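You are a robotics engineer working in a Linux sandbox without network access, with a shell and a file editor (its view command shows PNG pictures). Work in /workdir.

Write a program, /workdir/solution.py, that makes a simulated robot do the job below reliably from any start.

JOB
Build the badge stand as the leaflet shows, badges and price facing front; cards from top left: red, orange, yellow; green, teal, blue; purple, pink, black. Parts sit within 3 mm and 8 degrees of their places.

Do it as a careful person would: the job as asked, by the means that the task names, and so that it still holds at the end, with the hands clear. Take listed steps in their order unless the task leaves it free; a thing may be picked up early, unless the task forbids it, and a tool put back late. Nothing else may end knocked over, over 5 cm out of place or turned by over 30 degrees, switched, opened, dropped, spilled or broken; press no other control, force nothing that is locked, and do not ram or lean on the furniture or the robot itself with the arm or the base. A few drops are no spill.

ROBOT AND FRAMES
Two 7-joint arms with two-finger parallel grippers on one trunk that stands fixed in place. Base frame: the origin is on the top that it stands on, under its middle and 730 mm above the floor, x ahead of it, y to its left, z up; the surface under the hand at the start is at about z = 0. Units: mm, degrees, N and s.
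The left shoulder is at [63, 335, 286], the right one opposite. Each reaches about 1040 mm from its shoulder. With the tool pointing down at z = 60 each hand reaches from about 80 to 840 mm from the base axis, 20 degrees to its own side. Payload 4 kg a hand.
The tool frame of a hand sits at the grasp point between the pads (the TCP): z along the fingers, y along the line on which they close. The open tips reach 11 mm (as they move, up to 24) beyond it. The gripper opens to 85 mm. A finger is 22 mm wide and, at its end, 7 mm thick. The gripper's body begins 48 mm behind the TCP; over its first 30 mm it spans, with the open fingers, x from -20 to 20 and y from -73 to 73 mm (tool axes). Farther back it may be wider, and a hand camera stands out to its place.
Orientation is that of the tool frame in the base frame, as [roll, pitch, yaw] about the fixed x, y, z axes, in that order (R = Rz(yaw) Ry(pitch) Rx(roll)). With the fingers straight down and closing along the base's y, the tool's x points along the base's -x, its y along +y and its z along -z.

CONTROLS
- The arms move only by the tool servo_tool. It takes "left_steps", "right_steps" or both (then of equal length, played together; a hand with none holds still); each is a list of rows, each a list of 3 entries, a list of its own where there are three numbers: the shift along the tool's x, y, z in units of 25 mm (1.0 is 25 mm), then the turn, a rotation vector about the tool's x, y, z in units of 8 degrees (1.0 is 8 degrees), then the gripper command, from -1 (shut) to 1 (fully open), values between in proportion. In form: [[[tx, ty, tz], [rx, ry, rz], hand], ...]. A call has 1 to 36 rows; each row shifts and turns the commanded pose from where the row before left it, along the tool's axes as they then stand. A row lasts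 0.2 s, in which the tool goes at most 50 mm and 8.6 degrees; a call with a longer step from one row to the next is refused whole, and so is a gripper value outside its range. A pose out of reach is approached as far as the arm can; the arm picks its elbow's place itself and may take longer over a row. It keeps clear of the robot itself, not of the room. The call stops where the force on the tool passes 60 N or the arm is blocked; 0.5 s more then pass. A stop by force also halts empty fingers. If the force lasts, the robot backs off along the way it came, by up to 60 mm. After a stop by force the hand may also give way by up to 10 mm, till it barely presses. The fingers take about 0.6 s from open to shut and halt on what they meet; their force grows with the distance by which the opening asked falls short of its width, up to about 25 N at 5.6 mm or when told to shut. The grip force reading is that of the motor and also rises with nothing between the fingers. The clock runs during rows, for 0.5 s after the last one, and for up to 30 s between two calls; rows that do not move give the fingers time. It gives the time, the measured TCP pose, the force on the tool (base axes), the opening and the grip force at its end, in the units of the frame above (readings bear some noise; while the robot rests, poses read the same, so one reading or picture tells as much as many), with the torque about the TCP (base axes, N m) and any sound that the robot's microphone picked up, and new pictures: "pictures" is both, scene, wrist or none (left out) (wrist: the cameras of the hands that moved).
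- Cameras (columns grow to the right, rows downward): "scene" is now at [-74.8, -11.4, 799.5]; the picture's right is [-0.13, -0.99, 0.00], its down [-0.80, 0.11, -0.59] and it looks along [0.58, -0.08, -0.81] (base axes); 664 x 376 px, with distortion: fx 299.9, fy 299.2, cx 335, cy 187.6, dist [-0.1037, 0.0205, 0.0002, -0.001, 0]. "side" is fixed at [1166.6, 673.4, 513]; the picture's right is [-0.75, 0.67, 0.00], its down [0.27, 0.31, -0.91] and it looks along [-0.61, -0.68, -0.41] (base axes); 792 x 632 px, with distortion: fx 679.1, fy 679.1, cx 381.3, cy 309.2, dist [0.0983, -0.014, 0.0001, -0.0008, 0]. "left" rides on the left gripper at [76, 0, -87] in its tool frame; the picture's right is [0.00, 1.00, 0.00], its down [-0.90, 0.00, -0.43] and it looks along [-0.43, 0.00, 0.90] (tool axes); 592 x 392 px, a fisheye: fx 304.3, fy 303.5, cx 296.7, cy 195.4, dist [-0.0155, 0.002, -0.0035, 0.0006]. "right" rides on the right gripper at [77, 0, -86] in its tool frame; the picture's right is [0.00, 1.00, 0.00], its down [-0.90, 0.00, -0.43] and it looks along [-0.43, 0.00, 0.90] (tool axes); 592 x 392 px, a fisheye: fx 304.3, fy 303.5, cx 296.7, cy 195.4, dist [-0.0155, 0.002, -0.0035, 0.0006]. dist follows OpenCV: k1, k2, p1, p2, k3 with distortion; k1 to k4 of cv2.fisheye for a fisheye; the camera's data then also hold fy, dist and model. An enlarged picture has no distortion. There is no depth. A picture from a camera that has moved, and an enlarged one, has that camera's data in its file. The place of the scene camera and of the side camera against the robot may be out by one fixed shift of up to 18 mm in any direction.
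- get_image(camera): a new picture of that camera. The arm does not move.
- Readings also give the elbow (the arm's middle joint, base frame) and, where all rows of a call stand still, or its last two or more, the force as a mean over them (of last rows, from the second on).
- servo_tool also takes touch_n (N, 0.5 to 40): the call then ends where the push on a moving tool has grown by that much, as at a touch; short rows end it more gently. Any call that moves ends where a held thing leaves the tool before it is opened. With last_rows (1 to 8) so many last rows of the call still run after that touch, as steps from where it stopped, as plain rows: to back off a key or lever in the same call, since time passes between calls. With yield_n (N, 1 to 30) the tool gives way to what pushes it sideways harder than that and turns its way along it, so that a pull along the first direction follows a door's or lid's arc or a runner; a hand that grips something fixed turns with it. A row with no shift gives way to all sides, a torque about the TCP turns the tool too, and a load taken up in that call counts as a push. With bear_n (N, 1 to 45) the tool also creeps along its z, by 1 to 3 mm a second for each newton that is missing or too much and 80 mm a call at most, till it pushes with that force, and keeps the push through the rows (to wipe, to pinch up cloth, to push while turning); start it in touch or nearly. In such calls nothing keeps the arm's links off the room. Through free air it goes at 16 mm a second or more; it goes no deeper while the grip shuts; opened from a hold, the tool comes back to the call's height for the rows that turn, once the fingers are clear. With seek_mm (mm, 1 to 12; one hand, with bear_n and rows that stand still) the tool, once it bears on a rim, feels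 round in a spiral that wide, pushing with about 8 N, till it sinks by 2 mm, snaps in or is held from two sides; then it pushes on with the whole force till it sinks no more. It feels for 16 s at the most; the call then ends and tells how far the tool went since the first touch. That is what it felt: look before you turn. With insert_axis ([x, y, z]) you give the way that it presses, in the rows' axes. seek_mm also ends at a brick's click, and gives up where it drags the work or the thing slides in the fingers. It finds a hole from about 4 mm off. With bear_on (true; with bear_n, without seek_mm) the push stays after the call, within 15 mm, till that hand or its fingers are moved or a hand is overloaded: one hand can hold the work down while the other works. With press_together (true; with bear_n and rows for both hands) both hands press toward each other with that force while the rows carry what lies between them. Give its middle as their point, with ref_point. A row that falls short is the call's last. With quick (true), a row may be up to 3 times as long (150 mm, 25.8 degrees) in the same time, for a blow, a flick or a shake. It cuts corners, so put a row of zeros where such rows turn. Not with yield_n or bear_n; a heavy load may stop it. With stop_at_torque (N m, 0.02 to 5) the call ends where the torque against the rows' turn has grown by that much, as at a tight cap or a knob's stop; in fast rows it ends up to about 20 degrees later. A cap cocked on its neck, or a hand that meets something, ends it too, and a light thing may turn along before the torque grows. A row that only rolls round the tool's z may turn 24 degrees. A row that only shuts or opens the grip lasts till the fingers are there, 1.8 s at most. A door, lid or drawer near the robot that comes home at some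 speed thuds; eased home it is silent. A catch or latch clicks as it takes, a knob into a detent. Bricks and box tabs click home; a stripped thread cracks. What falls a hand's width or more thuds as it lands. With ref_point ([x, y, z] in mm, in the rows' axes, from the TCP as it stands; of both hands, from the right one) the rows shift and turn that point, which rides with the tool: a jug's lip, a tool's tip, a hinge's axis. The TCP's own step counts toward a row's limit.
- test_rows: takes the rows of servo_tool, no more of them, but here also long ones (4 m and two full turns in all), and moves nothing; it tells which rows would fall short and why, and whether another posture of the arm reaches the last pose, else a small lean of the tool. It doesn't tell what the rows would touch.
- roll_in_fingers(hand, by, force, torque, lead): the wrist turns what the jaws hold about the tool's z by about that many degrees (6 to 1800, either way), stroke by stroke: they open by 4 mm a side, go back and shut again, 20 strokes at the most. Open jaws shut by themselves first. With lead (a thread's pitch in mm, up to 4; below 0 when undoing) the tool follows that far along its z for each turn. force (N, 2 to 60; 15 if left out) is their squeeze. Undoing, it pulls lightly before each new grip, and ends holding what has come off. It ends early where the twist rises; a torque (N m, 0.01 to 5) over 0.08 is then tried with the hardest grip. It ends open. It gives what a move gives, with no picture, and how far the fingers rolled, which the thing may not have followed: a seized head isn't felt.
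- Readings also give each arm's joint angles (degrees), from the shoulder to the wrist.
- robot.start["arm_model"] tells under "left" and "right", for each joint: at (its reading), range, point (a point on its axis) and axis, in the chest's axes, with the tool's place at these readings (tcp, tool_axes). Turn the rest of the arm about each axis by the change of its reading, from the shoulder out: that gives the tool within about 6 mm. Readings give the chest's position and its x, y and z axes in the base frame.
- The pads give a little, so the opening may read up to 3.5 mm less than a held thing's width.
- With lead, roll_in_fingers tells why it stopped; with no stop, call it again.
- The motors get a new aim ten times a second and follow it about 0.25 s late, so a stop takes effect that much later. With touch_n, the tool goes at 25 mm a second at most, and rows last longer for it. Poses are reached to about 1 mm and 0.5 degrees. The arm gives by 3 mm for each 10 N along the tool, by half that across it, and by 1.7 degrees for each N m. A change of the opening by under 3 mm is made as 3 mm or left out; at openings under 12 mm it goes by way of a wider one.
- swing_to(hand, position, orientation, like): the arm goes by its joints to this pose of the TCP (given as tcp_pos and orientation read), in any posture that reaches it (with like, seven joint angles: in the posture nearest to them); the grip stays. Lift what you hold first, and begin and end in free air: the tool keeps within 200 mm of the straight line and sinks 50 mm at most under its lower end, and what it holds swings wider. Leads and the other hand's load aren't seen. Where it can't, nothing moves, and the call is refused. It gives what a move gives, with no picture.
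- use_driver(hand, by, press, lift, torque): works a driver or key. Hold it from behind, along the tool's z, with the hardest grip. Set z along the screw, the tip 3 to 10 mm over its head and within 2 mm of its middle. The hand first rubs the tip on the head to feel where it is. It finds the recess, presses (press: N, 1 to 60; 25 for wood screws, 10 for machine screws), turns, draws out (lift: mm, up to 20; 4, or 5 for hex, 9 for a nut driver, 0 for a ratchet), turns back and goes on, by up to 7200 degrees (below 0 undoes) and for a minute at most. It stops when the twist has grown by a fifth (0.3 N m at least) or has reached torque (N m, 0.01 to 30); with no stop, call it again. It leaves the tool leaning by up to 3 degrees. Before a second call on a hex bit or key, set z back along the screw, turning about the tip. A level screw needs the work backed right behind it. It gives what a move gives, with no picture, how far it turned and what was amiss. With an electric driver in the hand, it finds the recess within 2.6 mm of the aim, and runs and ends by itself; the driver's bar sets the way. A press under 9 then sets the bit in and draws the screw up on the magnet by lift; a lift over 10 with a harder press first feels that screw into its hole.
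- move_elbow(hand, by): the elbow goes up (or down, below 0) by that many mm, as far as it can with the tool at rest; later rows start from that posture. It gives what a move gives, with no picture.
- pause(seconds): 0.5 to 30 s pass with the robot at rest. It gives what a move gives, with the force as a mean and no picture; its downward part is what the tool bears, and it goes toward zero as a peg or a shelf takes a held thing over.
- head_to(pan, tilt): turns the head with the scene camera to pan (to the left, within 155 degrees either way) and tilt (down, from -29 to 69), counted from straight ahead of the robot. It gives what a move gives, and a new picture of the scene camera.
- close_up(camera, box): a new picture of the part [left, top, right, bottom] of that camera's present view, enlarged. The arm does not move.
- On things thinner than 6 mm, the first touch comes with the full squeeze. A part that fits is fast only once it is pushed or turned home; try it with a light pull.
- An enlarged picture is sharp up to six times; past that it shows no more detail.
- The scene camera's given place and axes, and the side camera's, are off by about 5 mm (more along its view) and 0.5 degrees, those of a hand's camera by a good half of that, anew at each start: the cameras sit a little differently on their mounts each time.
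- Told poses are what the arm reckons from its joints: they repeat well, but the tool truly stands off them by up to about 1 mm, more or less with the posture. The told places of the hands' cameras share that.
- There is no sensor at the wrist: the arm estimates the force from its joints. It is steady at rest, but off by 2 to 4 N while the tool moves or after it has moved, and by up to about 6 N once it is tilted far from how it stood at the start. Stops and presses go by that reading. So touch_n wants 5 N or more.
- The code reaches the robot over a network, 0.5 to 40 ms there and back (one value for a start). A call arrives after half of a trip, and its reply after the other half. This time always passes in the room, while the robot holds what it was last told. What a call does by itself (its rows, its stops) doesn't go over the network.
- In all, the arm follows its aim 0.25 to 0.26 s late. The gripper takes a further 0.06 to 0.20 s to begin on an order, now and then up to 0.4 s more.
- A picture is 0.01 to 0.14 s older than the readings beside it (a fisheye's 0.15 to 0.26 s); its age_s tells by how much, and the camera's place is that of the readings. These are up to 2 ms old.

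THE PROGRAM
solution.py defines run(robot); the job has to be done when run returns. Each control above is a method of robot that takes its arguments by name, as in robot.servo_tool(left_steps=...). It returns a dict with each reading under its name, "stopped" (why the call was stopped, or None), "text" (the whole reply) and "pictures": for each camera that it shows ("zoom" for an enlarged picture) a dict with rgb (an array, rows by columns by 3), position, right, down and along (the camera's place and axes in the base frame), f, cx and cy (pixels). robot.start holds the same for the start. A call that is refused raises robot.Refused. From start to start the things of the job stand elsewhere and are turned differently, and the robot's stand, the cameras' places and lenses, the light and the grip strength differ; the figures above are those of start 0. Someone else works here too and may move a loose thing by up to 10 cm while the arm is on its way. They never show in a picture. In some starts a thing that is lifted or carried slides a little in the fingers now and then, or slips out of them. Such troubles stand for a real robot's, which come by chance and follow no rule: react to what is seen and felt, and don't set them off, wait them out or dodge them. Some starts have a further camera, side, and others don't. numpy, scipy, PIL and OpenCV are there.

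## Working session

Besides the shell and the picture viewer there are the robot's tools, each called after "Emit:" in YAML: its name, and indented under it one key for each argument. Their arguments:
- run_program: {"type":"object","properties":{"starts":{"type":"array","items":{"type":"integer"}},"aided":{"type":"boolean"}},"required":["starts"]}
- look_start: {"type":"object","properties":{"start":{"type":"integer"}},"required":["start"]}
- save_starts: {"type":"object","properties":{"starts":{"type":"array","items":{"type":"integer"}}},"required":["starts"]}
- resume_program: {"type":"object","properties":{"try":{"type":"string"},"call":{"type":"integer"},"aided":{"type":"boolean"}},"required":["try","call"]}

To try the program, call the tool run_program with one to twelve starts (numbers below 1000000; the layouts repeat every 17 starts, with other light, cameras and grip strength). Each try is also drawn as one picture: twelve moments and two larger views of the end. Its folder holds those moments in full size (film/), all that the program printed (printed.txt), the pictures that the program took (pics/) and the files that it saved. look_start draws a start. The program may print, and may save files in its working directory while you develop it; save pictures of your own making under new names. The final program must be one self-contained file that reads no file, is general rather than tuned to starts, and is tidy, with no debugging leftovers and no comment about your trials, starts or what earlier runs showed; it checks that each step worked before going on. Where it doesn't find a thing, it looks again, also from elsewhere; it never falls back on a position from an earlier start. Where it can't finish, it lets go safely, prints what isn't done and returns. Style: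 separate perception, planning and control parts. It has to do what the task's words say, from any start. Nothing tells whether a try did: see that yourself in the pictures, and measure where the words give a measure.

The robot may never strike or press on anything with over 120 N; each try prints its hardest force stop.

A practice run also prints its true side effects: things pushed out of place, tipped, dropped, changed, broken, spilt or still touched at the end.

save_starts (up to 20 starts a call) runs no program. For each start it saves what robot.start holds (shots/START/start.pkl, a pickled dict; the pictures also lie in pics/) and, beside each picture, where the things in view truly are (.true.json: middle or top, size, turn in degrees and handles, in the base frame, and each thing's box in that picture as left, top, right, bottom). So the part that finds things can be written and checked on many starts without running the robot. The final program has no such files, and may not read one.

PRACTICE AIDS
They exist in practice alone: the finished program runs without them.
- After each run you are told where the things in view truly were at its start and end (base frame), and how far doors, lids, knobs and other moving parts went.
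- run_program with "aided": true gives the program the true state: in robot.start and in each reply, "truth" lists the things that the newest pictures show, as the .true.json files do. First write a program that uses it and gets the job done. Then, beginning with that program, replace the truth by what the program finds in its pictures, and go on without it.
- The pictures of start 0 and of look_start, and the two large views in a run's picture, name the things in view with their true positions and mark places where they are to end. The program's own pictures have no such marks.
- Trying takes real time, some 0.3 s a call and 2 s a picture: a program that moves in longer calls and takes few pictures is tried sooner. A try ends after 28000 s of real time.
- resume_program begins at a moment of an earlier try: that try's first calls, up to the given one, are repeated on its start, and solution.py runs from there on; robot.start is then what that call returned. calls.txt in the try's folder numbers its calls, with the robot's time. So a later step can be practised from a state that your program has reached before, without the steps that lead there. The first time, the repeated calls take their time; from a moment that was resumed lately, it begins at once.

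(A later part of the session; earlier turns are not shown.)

```bash
cd /workdir; cat src/g_job.py
```

```text
class Builder:
    """Builds the stand with both arms: one works while the other watches."""

    def __init__(self, robot):
        readings = dict(robot.start)
        self.arms = [Arm(robot, side, readings) for side in HANDS]
        self.scene = None
        self.steps = []

    @property
    def seats(self):
        return [seat for step in self.steps for seat in step]

    def other(self, arm):
        return self.arms[arm is self.arms[0]]

    def picture(self, arm, points=None):
        return arm.picture([body for each in self.arms for body in each.bodies()], points)

    def close_ups(self, arm, scopes):
        """A close-up of each group of points, all from where the arm stands."""
        pictures = [self.picture(arm, points) for points in scopes]
        for picture in pictures:
            picture.stance = pictures[0].stance
        return pictures

    # ---- getting about ----

    def obstacles(self):
        return self.scene.bodies(*(arm.load for arm in self.arms)) if self.scene else []

    def reach(self, arm, *goals, rest=3):
        """Takes the arm to the first of the goals that it can get to, and returns that goal, or None."""
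        for goal in goals:
            moves = passage(arm, self.other(arm), goal, self.obstacles())
            if moves is not None and not any(mover.journey(path, rest) for mover, path in moves if path):
                return goal
        return None

    def travel(self, arm, *goals, rest=3):
        """Like reach, but if no goal can be had, it puts the arm's posture right and insists."""
        goal = self.reach(arm, *goals, rest=rest)
        if goal is None:
            for each in (self.other(arm), arm):
                self.reach(each, parked(each), rest=0)
            arm.swing(parked(arm))
            goal = self.reach(arm, *goals, rest=rest)
        if goal is None:
            raise Trouble(f"the {arm.side} arm finds no way")
        return goal

    def spread(self, arm):
        """Opens an empty hand wide, out of its camera's way; a spot that is too tight for that is left first."""
        if clearance(arm.bodies(arm.aim, 85), self.obstacles()) < 8:
            self.travel(arm, parked(arm), rest=0)
        arm.opening = 85.0

    # ---- looking round ----

    def sweep(self, stations):
        pictures = []
        for arm in self.arms:
            for x, y, z, heading in stations:
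                self.reach(arm, arm.kin.eased(shift(x, arm.sign * y, z) @ tool_down(arm.sign * heading)))
                pictures.append(self.picture(arm))
            self.travel(arm, parked(arm), rest=0)
        return pictures

    def survey(self):
        """Finds the base and all the parts, looking again from elsewhere for what is lacking."""
        for arm in self.arms:
            arm.swing(parked(arm))
        pictures = []
        for stations in SWEEPS:
            pictures += self.sweep(stations)
            self.scene = self.scene or self.set_scene(pictures)
            for _ in range(3 if self.scene else 0):
                self.scene.search(pictures)
                complete = not self.scene.lacking()
                self.inspect_sheets()
                if not self.scene.lacking():
                    self.scene.name_cards()
                    return
                if not complete:
                    break
        raise Trouble("not all parts are to be seen")

    def set_scene(self, pictures):
        """Finds the base and calibrates the hand cameras on it."""
        mounts = [arm.mount for arm in self.arms]
        base = find_base(pictures, mounts)
        if base is None:
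            return None
        close = []
        for arm in self.arms:
            for heading, dip in ((-90, 70), (180, 85), (90, 80)):
                T = look_pose(base.pose[:3, 3], 290, arm.sign * heading, dip)
                if arm.kin.reaches(T) and self.reach(arm, T) is not None:
                    close.append(self.picture(arm, apply(base.pose, BASE.shape.corners * 1.15)))
            self.travel(arm, parked(arm), rest=0)
        calibrate(base, pictures + close, mounts)
        self.steps = leaflet_steps(base)
        return Scene(base, pictures)

    def inspect_sheets(self):
        """Looks at the faces of the cards and the slate, and gives up those that can't be made out."""
        for sheet in self.scene.of(CARD, SLATE):
            for swing in (0, 25, -25, 180):
                unread = [part for part in self.scene.of(CARD, SLATE) if part.tint is None]
                if sheet not in unread:
                    break
                toward = sheet.pose[:3, 1] * np.sign(-sheet.pose[0, 1])
                near = [part for part in unread if gap(part.pose, sheet.pose)[0] < (120 if swing == 0 else 1)]
                points = np.vstack([part.corners() for part in near])
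                target = (points.min(0) + points.max(0)) / 2
                heading = math.degrees(math.atan2(toward[1], toward[0])) + swing
                arm = self.arms[int(target[1] < 0)]
                poses = viewpoints(arm, target, self.scene.bodies(), [], heading + vec(0, 15, -15, 180),
                                   (52, 62), (280, 220))
                if self.reach(arm, *poses) is not None:
                    picture = self.picture(arm, points)
                    for part in near:
                        self.scene.inspect(part, picture)
            if sheet in self.scene.parts and sheet.tint is None:
                self.scene.parts.remove(sheet)

    def look_round(self, part, points, margin, count):
        """Close-ups of the points, where the part may be, and of a margin round them, from several sides."""
        pictures, frame = [], points[:, None] + margin * np.array([X, Y, -X, -Y, Z / 2])
        for arm, poses in ring_of_views(self.arms, points, self.obstacles(), count, part).items():
            self.spread(arm)
            for T in poses:
                if self.reach(arm, T) is not None:
                    pictures.append(self.picture(arm, frame.reshape(-1, 3)))
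        return pictures

    def find_again(self, part, seat):
        """Looks for a mislaid part below where it was last known to be, and then farther off."""
        usual = [part.pose, part.anchor, seat.rest(), *(holder.pose for holder in part.holders)]
        last, lost_at = part.middle, part.pose
        for centre in (last, part.anchor[:3, 3], *(last + 200 * way for way in (Y, -Y, X, -X))):
            spots = self.scene.landing(centre + patch((-50, 0, 50), (-50, 0, 50), [0]), part)
            pictures = self.look_round(part, spots, 80 + part.kind.foot[1, 0], 7)
            suspects = self.scene.suspects(part, pictures, usual, centre) if len(pictures) > 2 else ()
            for part.pose in itertools.islice(distinct(suspects, part.shape), 3):
                if self.scene.confirm(part, self.look_round(part, apply(part.pose, part.shape.tracing[0]), 12, 5)):
                    part.anchor = part.pose
                    return
            part.pose = lost_at
        self.scene.parts.remove(part)
        raise Trouble(f"the {part.name} is not to be seen")

    # ---- one part ----

    def fill(self, seat):
        """Builds a part into the seat, starting afresh whenever it turns out to be somewhere else.

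        It breaks off if a mishap has undone an earlier step.
        """
        while seat.part is None and seat.tries < TRIES:
            try:
                self.install(self.fetch(seat), seat)
            except Mislaid as trouble:
                print(f"{trouble}; looking for it")
                seat.tries += 1
                at_stand = self.scene.base.covers(trouble.part.corners(), -30).any()
                self.find_again(trouble.part, seat)
                seat.take(trouble.part)
                if at_stand and not self.review():
                    return

    def review(self):
        """Tells whether the topmost parts still sit; the seat of one that was knocked counts as empty again."""
        filled = [seat for seat in self.seats if seat.part]
        tops = [seat for seat in filled if not any(seat in each.bearers for each in filled)]
        pictures = self.look_round(None, np.vstack([seat.part.corners() for seat in tops]), 10, 6) if tops else []
        for seat in tops if pictures else ():
            part, seat.part = seat.part, None
            if not self.sits(part, seat, pictures):
                self.find_again(part, seat)
                seat.take(part)
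        return all(seat.part for seat in tops)

    def fetch(self, seat):
        """Picks up a part for the seat and returns the grip on it."""
        built = [each.part for each in self.seats]
        parts = [part for part in self.scene.parts if seat.suits(part) and part not in built]
        parts = [part for part in parts if clearance([part], [part.moved(seat.goal())]) < 15] or parts
        twins = [each for each in self.seats if each is not seat and not each.part and any(map(each.suits, parts))]
        grip = choose_part(self.arms, parts, seat, twins[0] if twins else None, self.scene)
        if grip is None:
            return self.rescue(parts, seat)
        grip.part.pose = grip.part.pose @ turn(Z, grip.spin)
        self.pick(grip, seat)
        return grip

    def rescue(self, parts, seat):
        """Picks up a part that lies awkwardly and passes it to the other hand, whose grip it returns."""
        giver = choose_rescue(self.arms, parts, seat, self.scene)
        if giver is None:
            for part in filter(self.shove, parts):
                raise Mislaid(part, "had to be shifted")
            raise Trouble(f"there is no grip for the {seat.name}")
        arm, other, part = giver.arm, self.other(giver.arm), giver.part
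        self.pick(giver)
        attitude = arm.aim
        if part.kind.printed:
            self.show(giver)
        giver.tool = inv(arm.hold)
        for taker, at in itertools.islice(hand_overs(giver, other, seat, self.scene), 5):
            other.opening = taker.opening
            waiting = standing_off(taker.turned(taker.spin), at, arm.bodies(giver.at(at)))
            if self.meet(arm, giver.at(at), waiting) and self.hand_over(giver, taker):
                self.post(taker, seat.goal(LOW_HOVER), seat.carriers())
                return taker
        self.set_down(arm, attitude)
        raise Mislaid(part, "could not be passed on")

    def shove(self, part):
        """Shifts the part into the open with the shut fingers, each time in another way; tells whether it could try."""
        for arm, T, step, drags in itertools.islice(shoves(self.arms, part, self.scene), part.shoved, None):
            part.shoved += 1
            arm.grip(0)
            self.travel(arm, raised(T, 30))
            arm.move([raised(T, -9)], 0, pace=4, touch_n=6)
            start = arm.aim
            arm.move([shift(*step) @ start], 0, pace=5, touch_n=20, **({"bear_n": 6} if drags else {}))
            part.pose = shift(*(arm.pose - start)[:2, 3]) @ part.pose
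            arm.move([shift(*3 * (Z - unit(step))) @ arm.pose, raised(arm.pose, 30)], pace=10)
            return True
        return False

    def meet(self, arm, goal, other_goal):
        return self.reach(arm, goal) is not None and self.reach(self.other(arm), other_goal) is not None

    def show(self, grip):
        """Shows a held sheet's front to the other arm's camera, to learn which way up it is."""
        arm, part = grip.arm, grip.part
        if any(self.meet(arm, *poses) for poses in itertools.islice(showings(grip, self.other(arm), self.scene), 4)):
            if self.scene.confirm(part, [self.picture(each, part.corners()) for each in self.arms]):
                arm.take(part, inv(arm.pose) @ part.pose)

    def hand_over(self, giver, taker):
        """Passes the part from one hand to the other, which waits close by; tells whether that worked."""
        part, waiting = giver.part, taker.arm.aim
        pictures = [self.picture(arm, part.corners()) for arm in self.arms]
        if not measure(pictures, part, (), held_poses(giver.arm), self.scene):
            return False
        spun = part.pose @ turn(Z, taker.spin)
        at = taker.at(spun)
        if taker.arm.move([at @ shift(z=-45)], 0, pace=15) or taker.arm.move([at], 2, pace=5, touch_n=8) or \
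                not taker.arm.clasp(taker.width, False):
            taker.arm.grip(taker.opening)
            taker.arm.move([waiting], pace=10)
            return False
        giver.arm.load = None
        giver.arm.grip(giver.opening)
        away = standing_off(giver, giver.arm.aim @ inv(giver.tool), taker.arm.bodies())
        giver.arm.move([giver.arm.aim @ shift(z=-20), away], pace=10)
        taker.arm.take(part, squared(inv(taker.arm.pose) @ spun, inv(taker.tool)))
        return True

    def post(self, grip, at, carriers=()):
        """Puts the other arm where it can watch the gripped part at that pose; returns all the places that would do."""
        observer = self.other(grip.arm)
        self.spread(observer)
        passing = [grip.at(raised(T, 60)) for T in (at, grip.part.pose)]
        lookouts = Lookouts(observer, grip, at, carriers, passing, self.scene.bodies(grip.part))
        self.travel(observer, *lookouts.best(), parked(observer))
        return lookouts

    def sight(self, grip, watched):
        """Measures the part that is about to be picked up; tells whether the pictures show it there."""
        part = grip.part
        points = part.corners()
        pictures = [self.picture(grip.arm, points)]
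        trial = part.moved(part.pose)
        free = {trial: STANDING_DOUBT if part.stands else doubt_at(inv(part.pose) @ shift(*part.middle), LYING_DOUBT)}
        if watched:
            pictures.append(self.picture(self.other(grip.arm), points))
            free[pictures[1].stance] = STANCE_DOUBT
        there = Fit(pictures, [trial], free, self.scene.bodies(part)).grade(trial) > BORNE_OUT
        if there:
            part.pose = trial.pose
        return there

    def pick(self, grip, seat=None):
        """Takes hold of the part and lifts it clear.

        A part that lies loose is watched up to the last moment; beside a thin one the tips first feel for the ground.
        """
        arm, part = grip.arm, grip.part
        loose = not part.stands
        if loose:
            self.post(grip, part.pose)
        at = grip.at(part.gripped)
        clear = part.bounds()[1][2] - at[2, 3] + fingertip(grip.width) + 10
        arm.opening = grip.opening
        hover = arm.kin.eased(backed(at, clear + (40 if loose else 20)))
        self.travel(arm, hover)
        try:
            if loose and arm.move([arm.kin.eased(backed(at, clear), 4)], 3, pace=5, touch_n=8):
                raise Mislaid(part, "is in the fingers' way")
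            if not self.sight(grip, loose) and loose:
                raise Mislaid(part, "is not where it was")
            at = grip.at(part.gripped)
            if arm.move([arm.kin.eased(backed(at, clear), 4)], 0, pace=15) or \
                    arm.move([backed(at, min(clear, LIFT)), at], 1, pace=5, touch_n=8):
                raise Mislaid(part, "is in the fingers' way")
            if np.ptp(part.corners()[:, 2]) < THIN:
                arm.move([raised(at, -5)], 1, pace=4, touch_n=6)
            if not arm.clasp(grip.width, grip.delicate) or not (part.holders or self.sight(grip, True)):
                raise Mislaid(part, "is not rightly between the fingers")
            arm.take(part, squared(inv(arm.pose) @ part.gripped, inv(grip.tool)))
            if seat:
                self.post(grip, seat.goal(LOW_HOVER), seat.carriers())
            if arm.move(way_out(arm, self.obstacles()) if loose else [raised(arm.aim, LIFT)], 0, pace=5):
                raise Mislaid(part, "does not come up")
        except Mislaid:
            arm.load = None
            arm.grip(grip.opening)
            arm.move([backed(arm.aim, LIFT / 2), hover], pace=10)
            raise

    def install(self, grip, seat):
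        """Carries the held part to its seat, sets it in, lets go and checks that it sits."""
        arm, part = grip.arm, grip.part
        self.travel(arm, seat.goal(HIGH_HOVER) @ inv(arm.hold))
        lookouts = self.post(grip, seat.goal(LOW_HOVER), seat.carriers())
        for attempt in range(6):
            if self.line_up(arm, seat, lookouts, attempt):
                if self.press_home(arm, seat, attempt):
                    break
                arm.move([raised(arm.pose, HIGH_HOVER - seat.height(part))], 3, pace=4)
            self.travel(self.other(arm), *lookouts.best(), parked(self.other(arm)))
        else:
            self.set_down(arm, arm.aim)
            raise Mislaid(part, "did not go in")
        self.release(arm, grip.opening)
        part.pose = seat.rest()
        if not self.sits(part, seat, self.watch(arm, seat, part)):
            raise Mislaid(part, "does not seem to sit right")

    def sits(self, part, seat, pictures):
        """Counts the part as built in if the pictures show it in the seat, not too high and not leaning back."""
        rest, kind = seat.rest(), seat.kind
        guesses = [(rest, kind.play), (raised(rest, 3), kind.play + SITTING_HIGH)]
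        guesses += [(rest @ turn(X, -3 * kind.slump), kind.play)] if kind.slump else []
        return measure(pictures, part, seat.carriers(), guesses, self.scene) and seat.take(part)

    def watch(self, worker, seat, part):
        """Close-ups by both hand cameras of where the part meets its seat."""
        return [picture for arm in (worker, self.other(worker)) for picture in self.close_ups(arm, seat.scopes(part))]

    def line_up(self, arm, seat, lookouts, attempt):
        """Brings the held part right over its seat, even if it slid in the fingers; tells whether it could be seen.

        After a first rough measurement, the other arm looks from several places.
        """
        part, observer = arm.load, self.other(arm)
        for step in range(5):
            pictures, used = self.watch(arm, seat, part), [observer.aim]
            while step and len(used) < (3 if attempt else 2):
                if self.reach(observer, *lookouts.best(used)) is None:
                    break
                used.append(observer.aim)
                pictures += self.close_ups(observer, seat.scopes(part))
            seen = measure(pictures, part, seat.carriers(), held_poses(arm), self.scene)
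            if seen:
                arm.correct(inv(arm.pose) @ part.pose)
                if step and (seat.miss(part.pose, LOW_HOVER) < (1.5, 1.5, 2.0)).all():
                    break
                arm.creep(seat.goal(LOW_HOVER) @ inv(arm.hold))
            elif step:
                break
        lookouts.spent += used
        return seen

    def press_home(self, arm, seat, attempt):
        """Lowers the part into its seat, feeling about wherever it stalls; tells whether it is home."""
        part, back, depth = arm.load, inv(arm.hold), seat.kind.depth
        level = seat.height(part)
        for _ in range(3):
            heights = np.arange(-depth - 0.1, min(level, LOW_HOVER) - 0.5, 1.3)[::-1]
            arm.follow([seat.entering(h, back[0, 3]) @ back for h in heights], 2, touch_n=6)
            level = seat.height(part)
            if level < 1.3 - depth:
                break
            arm.follow([seat.entering(max(level + z, -depth), back[0, 3]) @ shift(x, y) @ back
                        for x, y, z in rosette(min(1.4 + 0.3 * attempt, 2.4))], touch_n=11)
            level, stalled = seat.height(part), level
            if level > stalled - 1.2:
                break
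        return seat.height(part) + depth < (1.5 if attempt < 2 else 3.0)

    def release(self, arm, opening):
        """Takes the pressure off, opens the fingers and draws them clear."""
        arm.move([raised(arm.pose, 1.0)], 1)
        part, arm.load = arm.load, None
        arm.grip(opening)
        clear = part.bounds()[1][2] - arm.pose[2, 3] + fingertip(opening) + 12
        arm.move([raised(arm.aim, min(clear, LIFT)), arm.kin.eased(raised(arm.aim, clear), 6)], 3, pace=10)

    def set_down(self, arm, attitude):
        """Lowers the held part onto a free patch, or else onto what is below it, and lets go."""
        self.reach(arm, *resting_places(arm, attitude, self.scene))
        arm.move([raised(arm.aim, -arm.load.bounds()[0][2] - 5)], 1, pace=4, touch_n=6)
        self.release(arm, min(arm.width + 12, 85))

    # ---- the whole job ----

    def build(self):
        """Fills the seats in the leaflet's order; one that fails gets another turn once its neighbours are in."""
        due = []
        for step in self.steps:
            due += step
            for seat in due * 2:
                if seat.part is None and all(seat.carriers()):
                    try:
                        self.fill(seat)
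                    except Trouble as trouble:
                        print(trouble)
                        seat.tries += 1
                        self.stand_clear()

    def stand_clear(self):
        """Lets go of whatever is still held, and takes both hands away."""
        for arm in sorted(self.arms, key=lambda arm: arm.load is None):
            with contextlib.suppress(Trouble):
                if arm.load is not None:
                    self.set_down(arm, arm.aim)
            self.reach(arm, parked(arm))


TRIES = 8
THIN = 5.0
SWEEPS = (((520, 290, 250, -90), (640, 110, 250, -90), (690, 230, 250, 180), (530, 210, 250, 180)),
          ((420, 330, 270, -45), (650, 380, 230, -135), (420, 100, 330, -90), (720, 60, 200, 135)))


def run(robot):
    builder = Builder(robot)
    try:
        builder.survey()
        builder.build()
    except Trouble as trouble:
        print(trouble)
    builder.stand_clear()
    undone = [seat.name for seat in builder.seats if seat.part is None] if builder.seats else ["the whole stand"]
    print("not done: " + ", ".join(undone) if undone else "the stand is built")
```

```bash
cd /workdir; cat src/c_fit.py src/c2_search.py
```

```text
class Picture:
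    """One picture with its camera; `pose` has the camera's right, down and along as axes."""

    def __init__(self, data, mount=None, screens=()):
        self.rgb = cv2.GaussianBlur(np.asarray(data["rgb"], np.float32), (0, 0), 0.8)
        self.size = vec(*self.rgb.shape[1::-1])
        axes = Rotation.from_matrix(np.array([data[k] for k in ("right", "down", "along")], float).T)
        self.stance = Body("stance", None, pose(axes.as_matrix(), data["position"]))
        self.mount = mount or Body("mount", None, np.eye(4))
        self.focal = vec(data["f"], data.get("fy") or data["f"])
        self.centre = vec(data["cx"], data["cy"])
        self.lens = data.get("model")
        self.dist = data.get("dist")
        self.screens = list(screens)

    @property
    def pose(self):
        return self.stance.pose @ self.mount.pose

    def project(self, points):
        p = apply(inv(self.pose), points)
        xy, depth = p[..., :2], p[..., 2:]
        if self.lens == "fisheye":
            r = np.maximum(np.linalg.norm(xy, axis=-1, keepdims=True), 1e-9)
            angle = np.arctan2(r, depth)
            xy = xy / r * angle * np.polyval([*self.dist[::-1], 1], np.minimum(angle, 1.3) ** 2)
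        else:
            xy = xy / np.maximum(depth, 1e-3)
            if self.lens:
                r2 = np.minimum((xy ** 2).sum(-1, keepdims=True), 3.0)
                xy = xy * (1 + self.dist[0] * r2 + self.dist[1] * r2 ** 2)
        return xy * self.focal + self.centre - 0.5

    def holds(self, uv, margin=3.0):
        inside = ((uv > margin) & (uv < self.size - 1 - margin)).all(-1)
        if self.lens == "fisheye":
            inside &= np.linalg.norm((uv - self.centre) / self.focal, axis=-1) < 1.0
        return inside

    def sample(self, uv, image=None):
        flat = uv.reshape(-1, uv.shape[-2], 2).astype(np.float32)
        image = self.rgb if image is None else image
        out = cv2.remap(image, flat, None, cv2.INTER_LINEAR, borderMode=cv2.BORDER_REPLICATE)
        return out.reshape(*uv.shape[:-1], *image.shape[2:])


def hidden(points, eye, body, grow):
    """Which of the points the body hides from the eye."""
    back = inv(body.pose)
    start = apply(back, points)[:, None]
    ray = apply(back, eye) - start
    ray[np.abs(ray) < 1e-6] = 1e-6
    centres, halves = body.shape.solids
    t1, t2 = (centres - halves - grow - start) / ray, (centres + halves + grow - start) / ray
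    enter, leave = np.minimum(t1, t2).max(-1), np.maximum(t1, t2).min(-1)
    return ((enter < leave) & (leave > 0) & (leave < 1)).any(1)


def may_hide(other, body, eye):
    """A quick test of whether the other body comes near the lines of sight to this one."""
    (middle, radius), (other_middle, other_radius) = body.shape.ball, other.shape.ball
    sight, toward = apply(body.pose, middle) - eye, apply(other.pose, other_middle) - eye
    return np.linalg.norm(toward - np.clip(toward @ sight / (sight @ sight), 0, 1) * sight) < radius + other_radius + 2


class Probes:
    """The pieces of one body's edges that one picture shows."""

    def __init__(self, picture, body, others):
        self.picture, self.body = picture, body
        eye = picture.pose[:3, 3]
        local_eye = apply(inv(body.pose), eye)
        rows = body.shape.probes(local_eye)
        mid = (rows[:, 0:3] + rows[:, 3:6]) / 2
        distance = np.linalg.norm(local_eye - mid, axis=1)
        facing = (rows[:, 6:12].reshape(-1, 2, 3) * unit(local_eye - mid)[:, None]).sum(-1)
        breadth = facing * rows[:, 15:17] * (picture.focal[0] / distance)[:, None]
        sliver = (facing.min(1) > 0) & (breadth.min(1) < 3.5)
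        a, b, mid = (apply(body.pose, p) for p in (rows[:, 0:3], rows[:, 3:6], mid))
        ua, ub = picture.project(a), picture.project(b)
        keep = (facing.max(1) > 0.05) & ~sliver & picture.holds(ua) & picture.holds(ub)
        keep &= np.linalg.norm(ub - ua, axis=1) > 0.25 * np.linalg.norm(b - a, axis=1) * picture.focal[0] / distance
        for other in list(others) + picture.screens:
            if keep.any() and may_hide(other, body, eye) and not (other is body and isinstance(body.shape, Rod)):
                ends = hidden(np.vstack([a[keep], b[keep]]), eye, other, -0.2 if other is body else 0.6)
                keep[keep] = ~ends.reshape(2, -1).any(0)
        self.keep, self.mid, self.ends = keep, mid[keep], (ua[keep], ub[keep])
        self.uv = picture.project(self.mid)
        self.normal = unit(ub - ua)[keep][:, ::-1] * vec(-1, 1)
        self.per_mm = picture.focal[0] / distance[keep]
        self.noise = np.hypot(0.6, 0.1 * self.per_mm)
        self.run = unit(rows[keep, 3:6] - rows[keep, 0:3])
        self.match = np.zeros(keep.sum())
        self.slope = np.stack([((picture.project(self.mid + 0.1 * axis) - self.uv) * self.normal).sum(1) / 0.1
                               for axis in (X, Y, Z)], 1)
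        self.dark = np.sign(((rows[keep, 12:15] @ body.pose[:3, :3].T) * self.slope).sum(1))

    def __len__(self):
        return len(self.mid)

    def jacobian(self, frame):
        """Pixels across the edge for each mm and degree that the points move in `frame`."""
        R = frame[:3, :3]
        return np.hstack([self.slope @ R, np.radians(np.cross(self.mid - frame[:3, 3], self.slope)) @ R])

    def steps(self, reach, count):
        """The strongest steps in colour across each probe: their offsets in pixels and strengths (0 to 1)."""
        offsets = np.arange(-math.ceil(reach.max()) - 2, math.ceil(reach.max()) + 3)
        along = np.linspace(0, 1, 7)[None, :, None, None]
        a, b = (e[:, None, None] for e in self.ends)
        uv = a + along * (b - a) + offsets[:, None] * self.normal[:, None, None]
        colour = self.picture.sample(uv).mean(1)
        change = (colour[:, 2:] - colour[:, :-2]) / (colour[:, 1:-1].mean(-1, keepdims=True) + 25)
        plain = np.sqrt((change ** 2).mean(-1))
        signed = np.maximum(-self.dark[:, None] * change.mean(-1), 0)
        force = np.where(self.dark[:, None] == 0, plain, signed)
        before, here, after = force[:, :-2], force[:, 1:-1], force[:, 2:]
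        peak = (here > before) & (here >= after) & (np.abs(offsets[2:-2]) <= reach[:, None])
        where = offsets[2:-2] + 0.5 * (after - before) / np.maximum(2 * here - before - after, 1e-9)
        strength = peak * here ** 2 / (here ** 2 + 0.05 ** 2) * (here > 0.02)
        best = np.argsort(-strength * np.exp(-(offsets[2:-2] / reach[:, None]) ** 2), axis=1)[:, :count]
        return np.take_along_axis(where * peak, best, 1), np.take_along_axis(strength, best, 1)


class Fit:
    """Moves bodies and cameras until the bodies' edges lie on the edges in the pictures.

    `free` maps each frame that may move (a body, a picture's stance, a camera's mount) to how
    unsure it is: six spreads along and about its own axes, or a covariance.  Bodies that are
    not free pin the pictures down; `others` only hide things.
    """

    def __init__(self, pictures, bodies, free, others=(), starts=24):
        self.pictures, self.bodies = pictures, list(bodies)
        self.others = self.bodies + [b for b in others if b not in self.bodies]
        self.slots = {frame: slice(6 * i, 6 * i + 6) for i, frame in enumerate(free)}
        self.prior = np.zeros((6 * len(free), 6 * len(free)))
        for frame, spread in free.items():
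            spread = np.asarray(spread, float)
            self.prior[self.slots[frame], self.slots[frame]] = spread if spread.ndim == 2 else np.diag(spread ** 2)
        self.prior += 1e-8 * np.eye(len(self.prior))
        self.origin = {frame: frame.pose.copy() for frame in free}
        self.sets = []
        for share, count in ((1.0, starts), (0.2, 4), (0.0, 1)):
            self.gather()
            if self.sets:
                self.improve(share, count)

    def gather(self):
        self.sets = [p for picture in self.pictures for body in self.bodies
                     if len(p := Probes(picture, body, self.others))]

    def improve(self, share, starts):
        rows = [self.rows(p) for p in self.sets]
        J = np.vstack(rows)
        doubt = [share * np.sqrt(((r @ self.prior) * r).sum(1)) for r in rows]
        found = [p.steps(np.minimum(2.5 * d + 4, 70), 8 if share else 3) for p, d in zip(self.sets, doubt)]
        where, strength = (np.vstack(part) for part in zip(*found))
        noise = np.concatenate([p.noise for p in self.sets])
        doubt = np.concatenate(doubt)
        moved = np.concatenate([untwist(inv(self.origin[f]) @ f.pose) for f in self.slots])
        pull = np.linalg.inv(self.prior)
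        guesses = np.random.default_rng(0).normal(size=(starts, len(pull))) @ np.linalg.cholesky(self.prior).T
        guesses *= 0.8 * share
        guesses[0] = 0
        best = None
        for step in guesses:
            for heat in (0.5, 0.35, 0.25, 0.17, 0.11, 0.07, 0.04, 0.02, 0, 0, 0):
                width = np.hypot(noise, heat * doubt)
                vote = strength * np.exp(-0.5 * ((where - (J @ step)[:, None]) / (1.3 * width[:, None])) ** 2)
                total = vote.sum(1)
                aim = (vote * where).sum(1) / (total + 1e-9)
                weight = total / (total + 0.3) / width ** 2 / 3
                normal = J.T @ (J * weight[:, None]) + pull
                step = np.linalg.solve(normal, J.T @ (weight * aim) - pull @ moved)
            score = vote.max(1).sum() - 0.5 * (step + moved) @ pull @ (step + moved)
            if best is None or score > best[0]:
                best = score, step, vote.max(1)
        _, step, match = best
        for frame, slot in self.slots.items():
            frame.pose = frame.pose @ twist(step[slot])
        for probes, part in zip(self.sets, np.split(match, np.cumsum([len(p) for p in self.sets]))):
            probes.match = part

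    def rows(self, probes):
        J = np.zeros((len(probes), len(self.prior)))
        picture = probes.picture
        for frame, at, sign in ((probes.body, probes.body.pose, 1), (picture.stance, picture.stance.pose, -1),
                                (picture.mount, picture.pose, -1)):
            if frame in self.slots:
                J[:, self.slots[frame]] = sign * probes.jacobian(at)
        return J

    def shown(self, body):
        return sum(len(p) for p in self.sets if p.body is body)

    def support(self, body, axis=None):
        """The share of the body's edges that the pictures bear out, or of those across one of its axes."""
        found, expected = 1.0, 2.0
        for p in self.sets:
            if p.body is body:
                weight = np.ones(len(p)) if axis is None else np.abs(p.run @ axis) < 0.7
                found, expected = found + weight @ p.match, expected + weight.sum()
        return found / expected

    def grade(self, body):
        """How plainly the body is there, by the worst of its outline, its ends, and its top and foot."""
        if self.shown(body) < 10:
            return 0.0
        return min(self.support(body), self.support(body, X) + 0.2, self.support(body, Z) + 0.2)

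    def merit(self, body):
        """The body's edges that the pictures bear out, set against those that they do not."""
        return sum((p.match - 0.4).sum() for p in self.sets if p.body is body)


def forecast(view, bodies, others, stance_doubt, spots):
    """What a picture that is not taken yet would tell about the bodies' poses, from their edges near the spots."""
    rows = []
    for i, body in enumerate(bodies):
        probes = Probes(view, body, [*bodies, *others])
        J = np.zeros((len(probes), 6 * len(bodies) + 6))
        J[:, 6 * i:6 * i + 6], J[:, -6:] = probes.jacobian(body.pose), -probes.jacobian(view.pose) * stance_doubt
        near = (np.linalg.norm(probes.mid[:, None] - spots, axis=-1) < 80).any(1)
        rows.append((J / np.maximum(probes.noise, 0.3 * probes.per_mm)[:, None])[near] / math.sqrt(3))
    A, B = np.hsplit(np.vstack(rows), [-6])
    return A.T @ A - A.T @ B @ np.linalg.solve(B.T @ B + np.eye(6), B.T @ A)


class Survey:
    """Wide pictures laid onto level planes, to search a whole region for a shape."""

    CELL = 2.0

    def __init__(self, pictures, low, high, known=()):
        self.pictures = pictures
        xs, ys = (np.arange(a, b, self.CELL) for a, b in zip(low, high))
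        self.grid = np.stack([*np.meshgrid(xs, ys, indexing="ij"), np.zeros((len(xs), len(ys)))], -1)
        self.padded = [cv2.getOptimalDFTSize(n + 80) for n in self.grid.shape[:2]]
        self.fields = [self.edge_field(p, known) for p in pictures]
        self.levels = {}

    @staticmethod
    def edge_field(picture, known):
        """For each pixel the edge's direction and strength as a tensor, and whether nothing known is there."""
        level = picture.rgb.mean(-1, keepdims=True) + 25
        dv, du = (2 * g / level for g in np.gradient(picture.rgb, axis=(0, 1)))
        tensor = np.stack([(du * du).mean(-1), (du * dv).mean(-1), (dv * dv).mean(-1)], -1)
        tensor = cv2.GaussianBlur(tensor, (0, 0), 1.0)
        tensor /= tensor[..., :1] + tensor[..., 2:] + 0.07 ** 2
        open_view = np.ones(level.shape[:2], np.uint8)
        for body in [*picture.screens, *known]:
            for corners in body.corners().reshape(-1, 8, 3):
                points = (corners[:, None] + corners[None]).reshape(-1, 3) / 2
                if apply(inv(picture.pose), points)[:, 2].min() > 15:
                    cv2.fillConvexPoly(open_view, cv2.convexHull(picture.project(points).astype(np.int32)), 0)
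        return np.dstack([tensor, cv2.erode(open_view, np.ones((5, 5)))]).astype(np.float32)

    def mat(self, base):
        """The mat: the rectangle round what has the tint of the ground beside the base."""
        outside = (np.abs(apply(inv(base.pose), self.grid)[..., :2]) - vec(*BASE_SIZE[:2]) / 2).max(-1)
        votes = np.zeros(outside.shape)
        for picture, field in zip(self.pictures, self.fields):
            uv = picture.project(self.grid + MAT_TOP * Z)
            seen = picture.holds(uv) & (picture.sample(uv, field)[..., 3] > 0.5)
            colour = picture.sample(uv) + 3
            tint = np.log(colour[..., 1] / colour[..., 0])
            beside = seen & (outside > 15) & (outside < 45)
            if beside.sum() > 500:
                votes += seen * np.where(np.abs(tint - np.percentile(tint[beside], 65)) < 0.22, 1, -0.7)
        labels, _ = ndimage.label(ndimage.binary_opening(votes > 0, iterations=3) | (outside < 15))
        cells = np.argwhere(labels == labels[np.unravel_index(outside.argmin(), outside.shape)])
        middle, size, yaw = cv2.minAreaRect(self.grid[tuple(cells.T)][:, :2].astype(np.float32))
        return Body("mat", block(vec(*size, 0) / -2, vec(*size, 2 * MAT_TOP) / 2), upright(*middle, 0, yaw))

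    def level(self, z):
        """Spectra of the evidence for level edges (by direction) and for upright ones at that height."""
        if z not in self.levels:
            lying = standing = count = 0
            for picture, field in zip(self.pictures, self.fields):
                uv = picture.project(self.grid + z * Z)
                uu, uv_, vv, seen = np.moveaxis(picture.sample(uv, field), -1, 0)
                seen = seen * picture.holds(uv)
                a, b = np.gradient(uv[..., 0]), np.gradient(uv[..., 1])
                xx, xy, yy = (uu * a[i] * a[j] + uv_ * (a[i] * b[j] + b[i] * a[j]) + vv * b[i] * b[j]
                              for i, j in ((0, 0), (0, 1), (1, 1)))
                edge = seen * (uu + vv) * (xx - yy + 2j * xy) / (xx + yy + 1e-9)
                away = (self.grid - picture.pose[:3, 3]) @ np.array([1, 1j, 0])
                lying = lying + edge
                standing = standing - (edge * np.conj(away) ** 2).real / (np.abs(away) ** 2 + 30 ** 2)
                count = count + seen
            self.levels[z] = [scipy.fft.fft2((m / (count + 0.5)).astype(np.complex64), self.padded)
                              for m in (lying, standing)]
        return self.levels[z]

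    def scores(self, rows, T):
        """How well the pictures show these probes at pose T, for each shift of T over the grid."""
        mid = apply(T, (rows[:, 0:3] + rows[:, 3:6]) / 2)
        run = (rows[:, 3:6] - rows[:, 0:3]) @ T[:3, :3].T
        weight = np.linalg.norm(run, axis=1)
        rise = np.abs(unit(run)[:, 2])
        standing = rise > 0.95
        upward = (rows[:, 6:12].reshape(-1, 2, 3) @ T[2, :3]).max(1) > 0.3
        heights = np.where(rise > 0.3, np.round(mid[:, 2] / 12) * 12, np.round(mid[:, 2]))
        value = np.where(standing, 1, -np.conj(unit(run[:, :2]) @ np.array([1, 1j])) ** 2) * weight
        used = np.where(standing, mid[:, 2] > T[2, 3] + 14, upward) & (mid[:, 2] < 130)
        cells = np.round(-mid[:, :2] / self.CELL).astype(int) % self.padded
        total = 0
        for which, z in set(zip(standing[used].astype(int), heights[used])):
            group = used & (standing == which) & (heights == z)
            kernel = np.zeros(self.padded, np.complex64)
            np.add.at(kernel, tuple(cells[group].T), value[group])
            total = total + scipy.fft.fft2(kernel) * self.level(z)[which]
        return scipy.fft.ifft2(total).real[:self.grid.shape[0], :self.grid.shape[1]] / weight[used].sum()

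    def candidates(self, rows, rest, yaws, count, area=True):
        """The likeliest poses of a thing with these probes that lies as `rest` says, turned by one of the yaws."""
        best, best_yaw = np.full(self.grid.shape[:2], -np.inf), np.zeros(self.grid.shape[:2])
        for yaw in yaws:
            score = self.scores(rows, turn(Z, yaw) @ rest)
            best_yaw[score > best] = yaw
            best = np.maximum(best, score)
        peaks = np.argwhere((best == ndimage.maximum_filter(best, 11)) & area)
        peaks = peaks[np.argsort(-best[tuple(peaks.T)])[:count]]
        return [upright(*self.grid[i, j], best_yaw[i, j]) @ rest for i, j in peaks]
```

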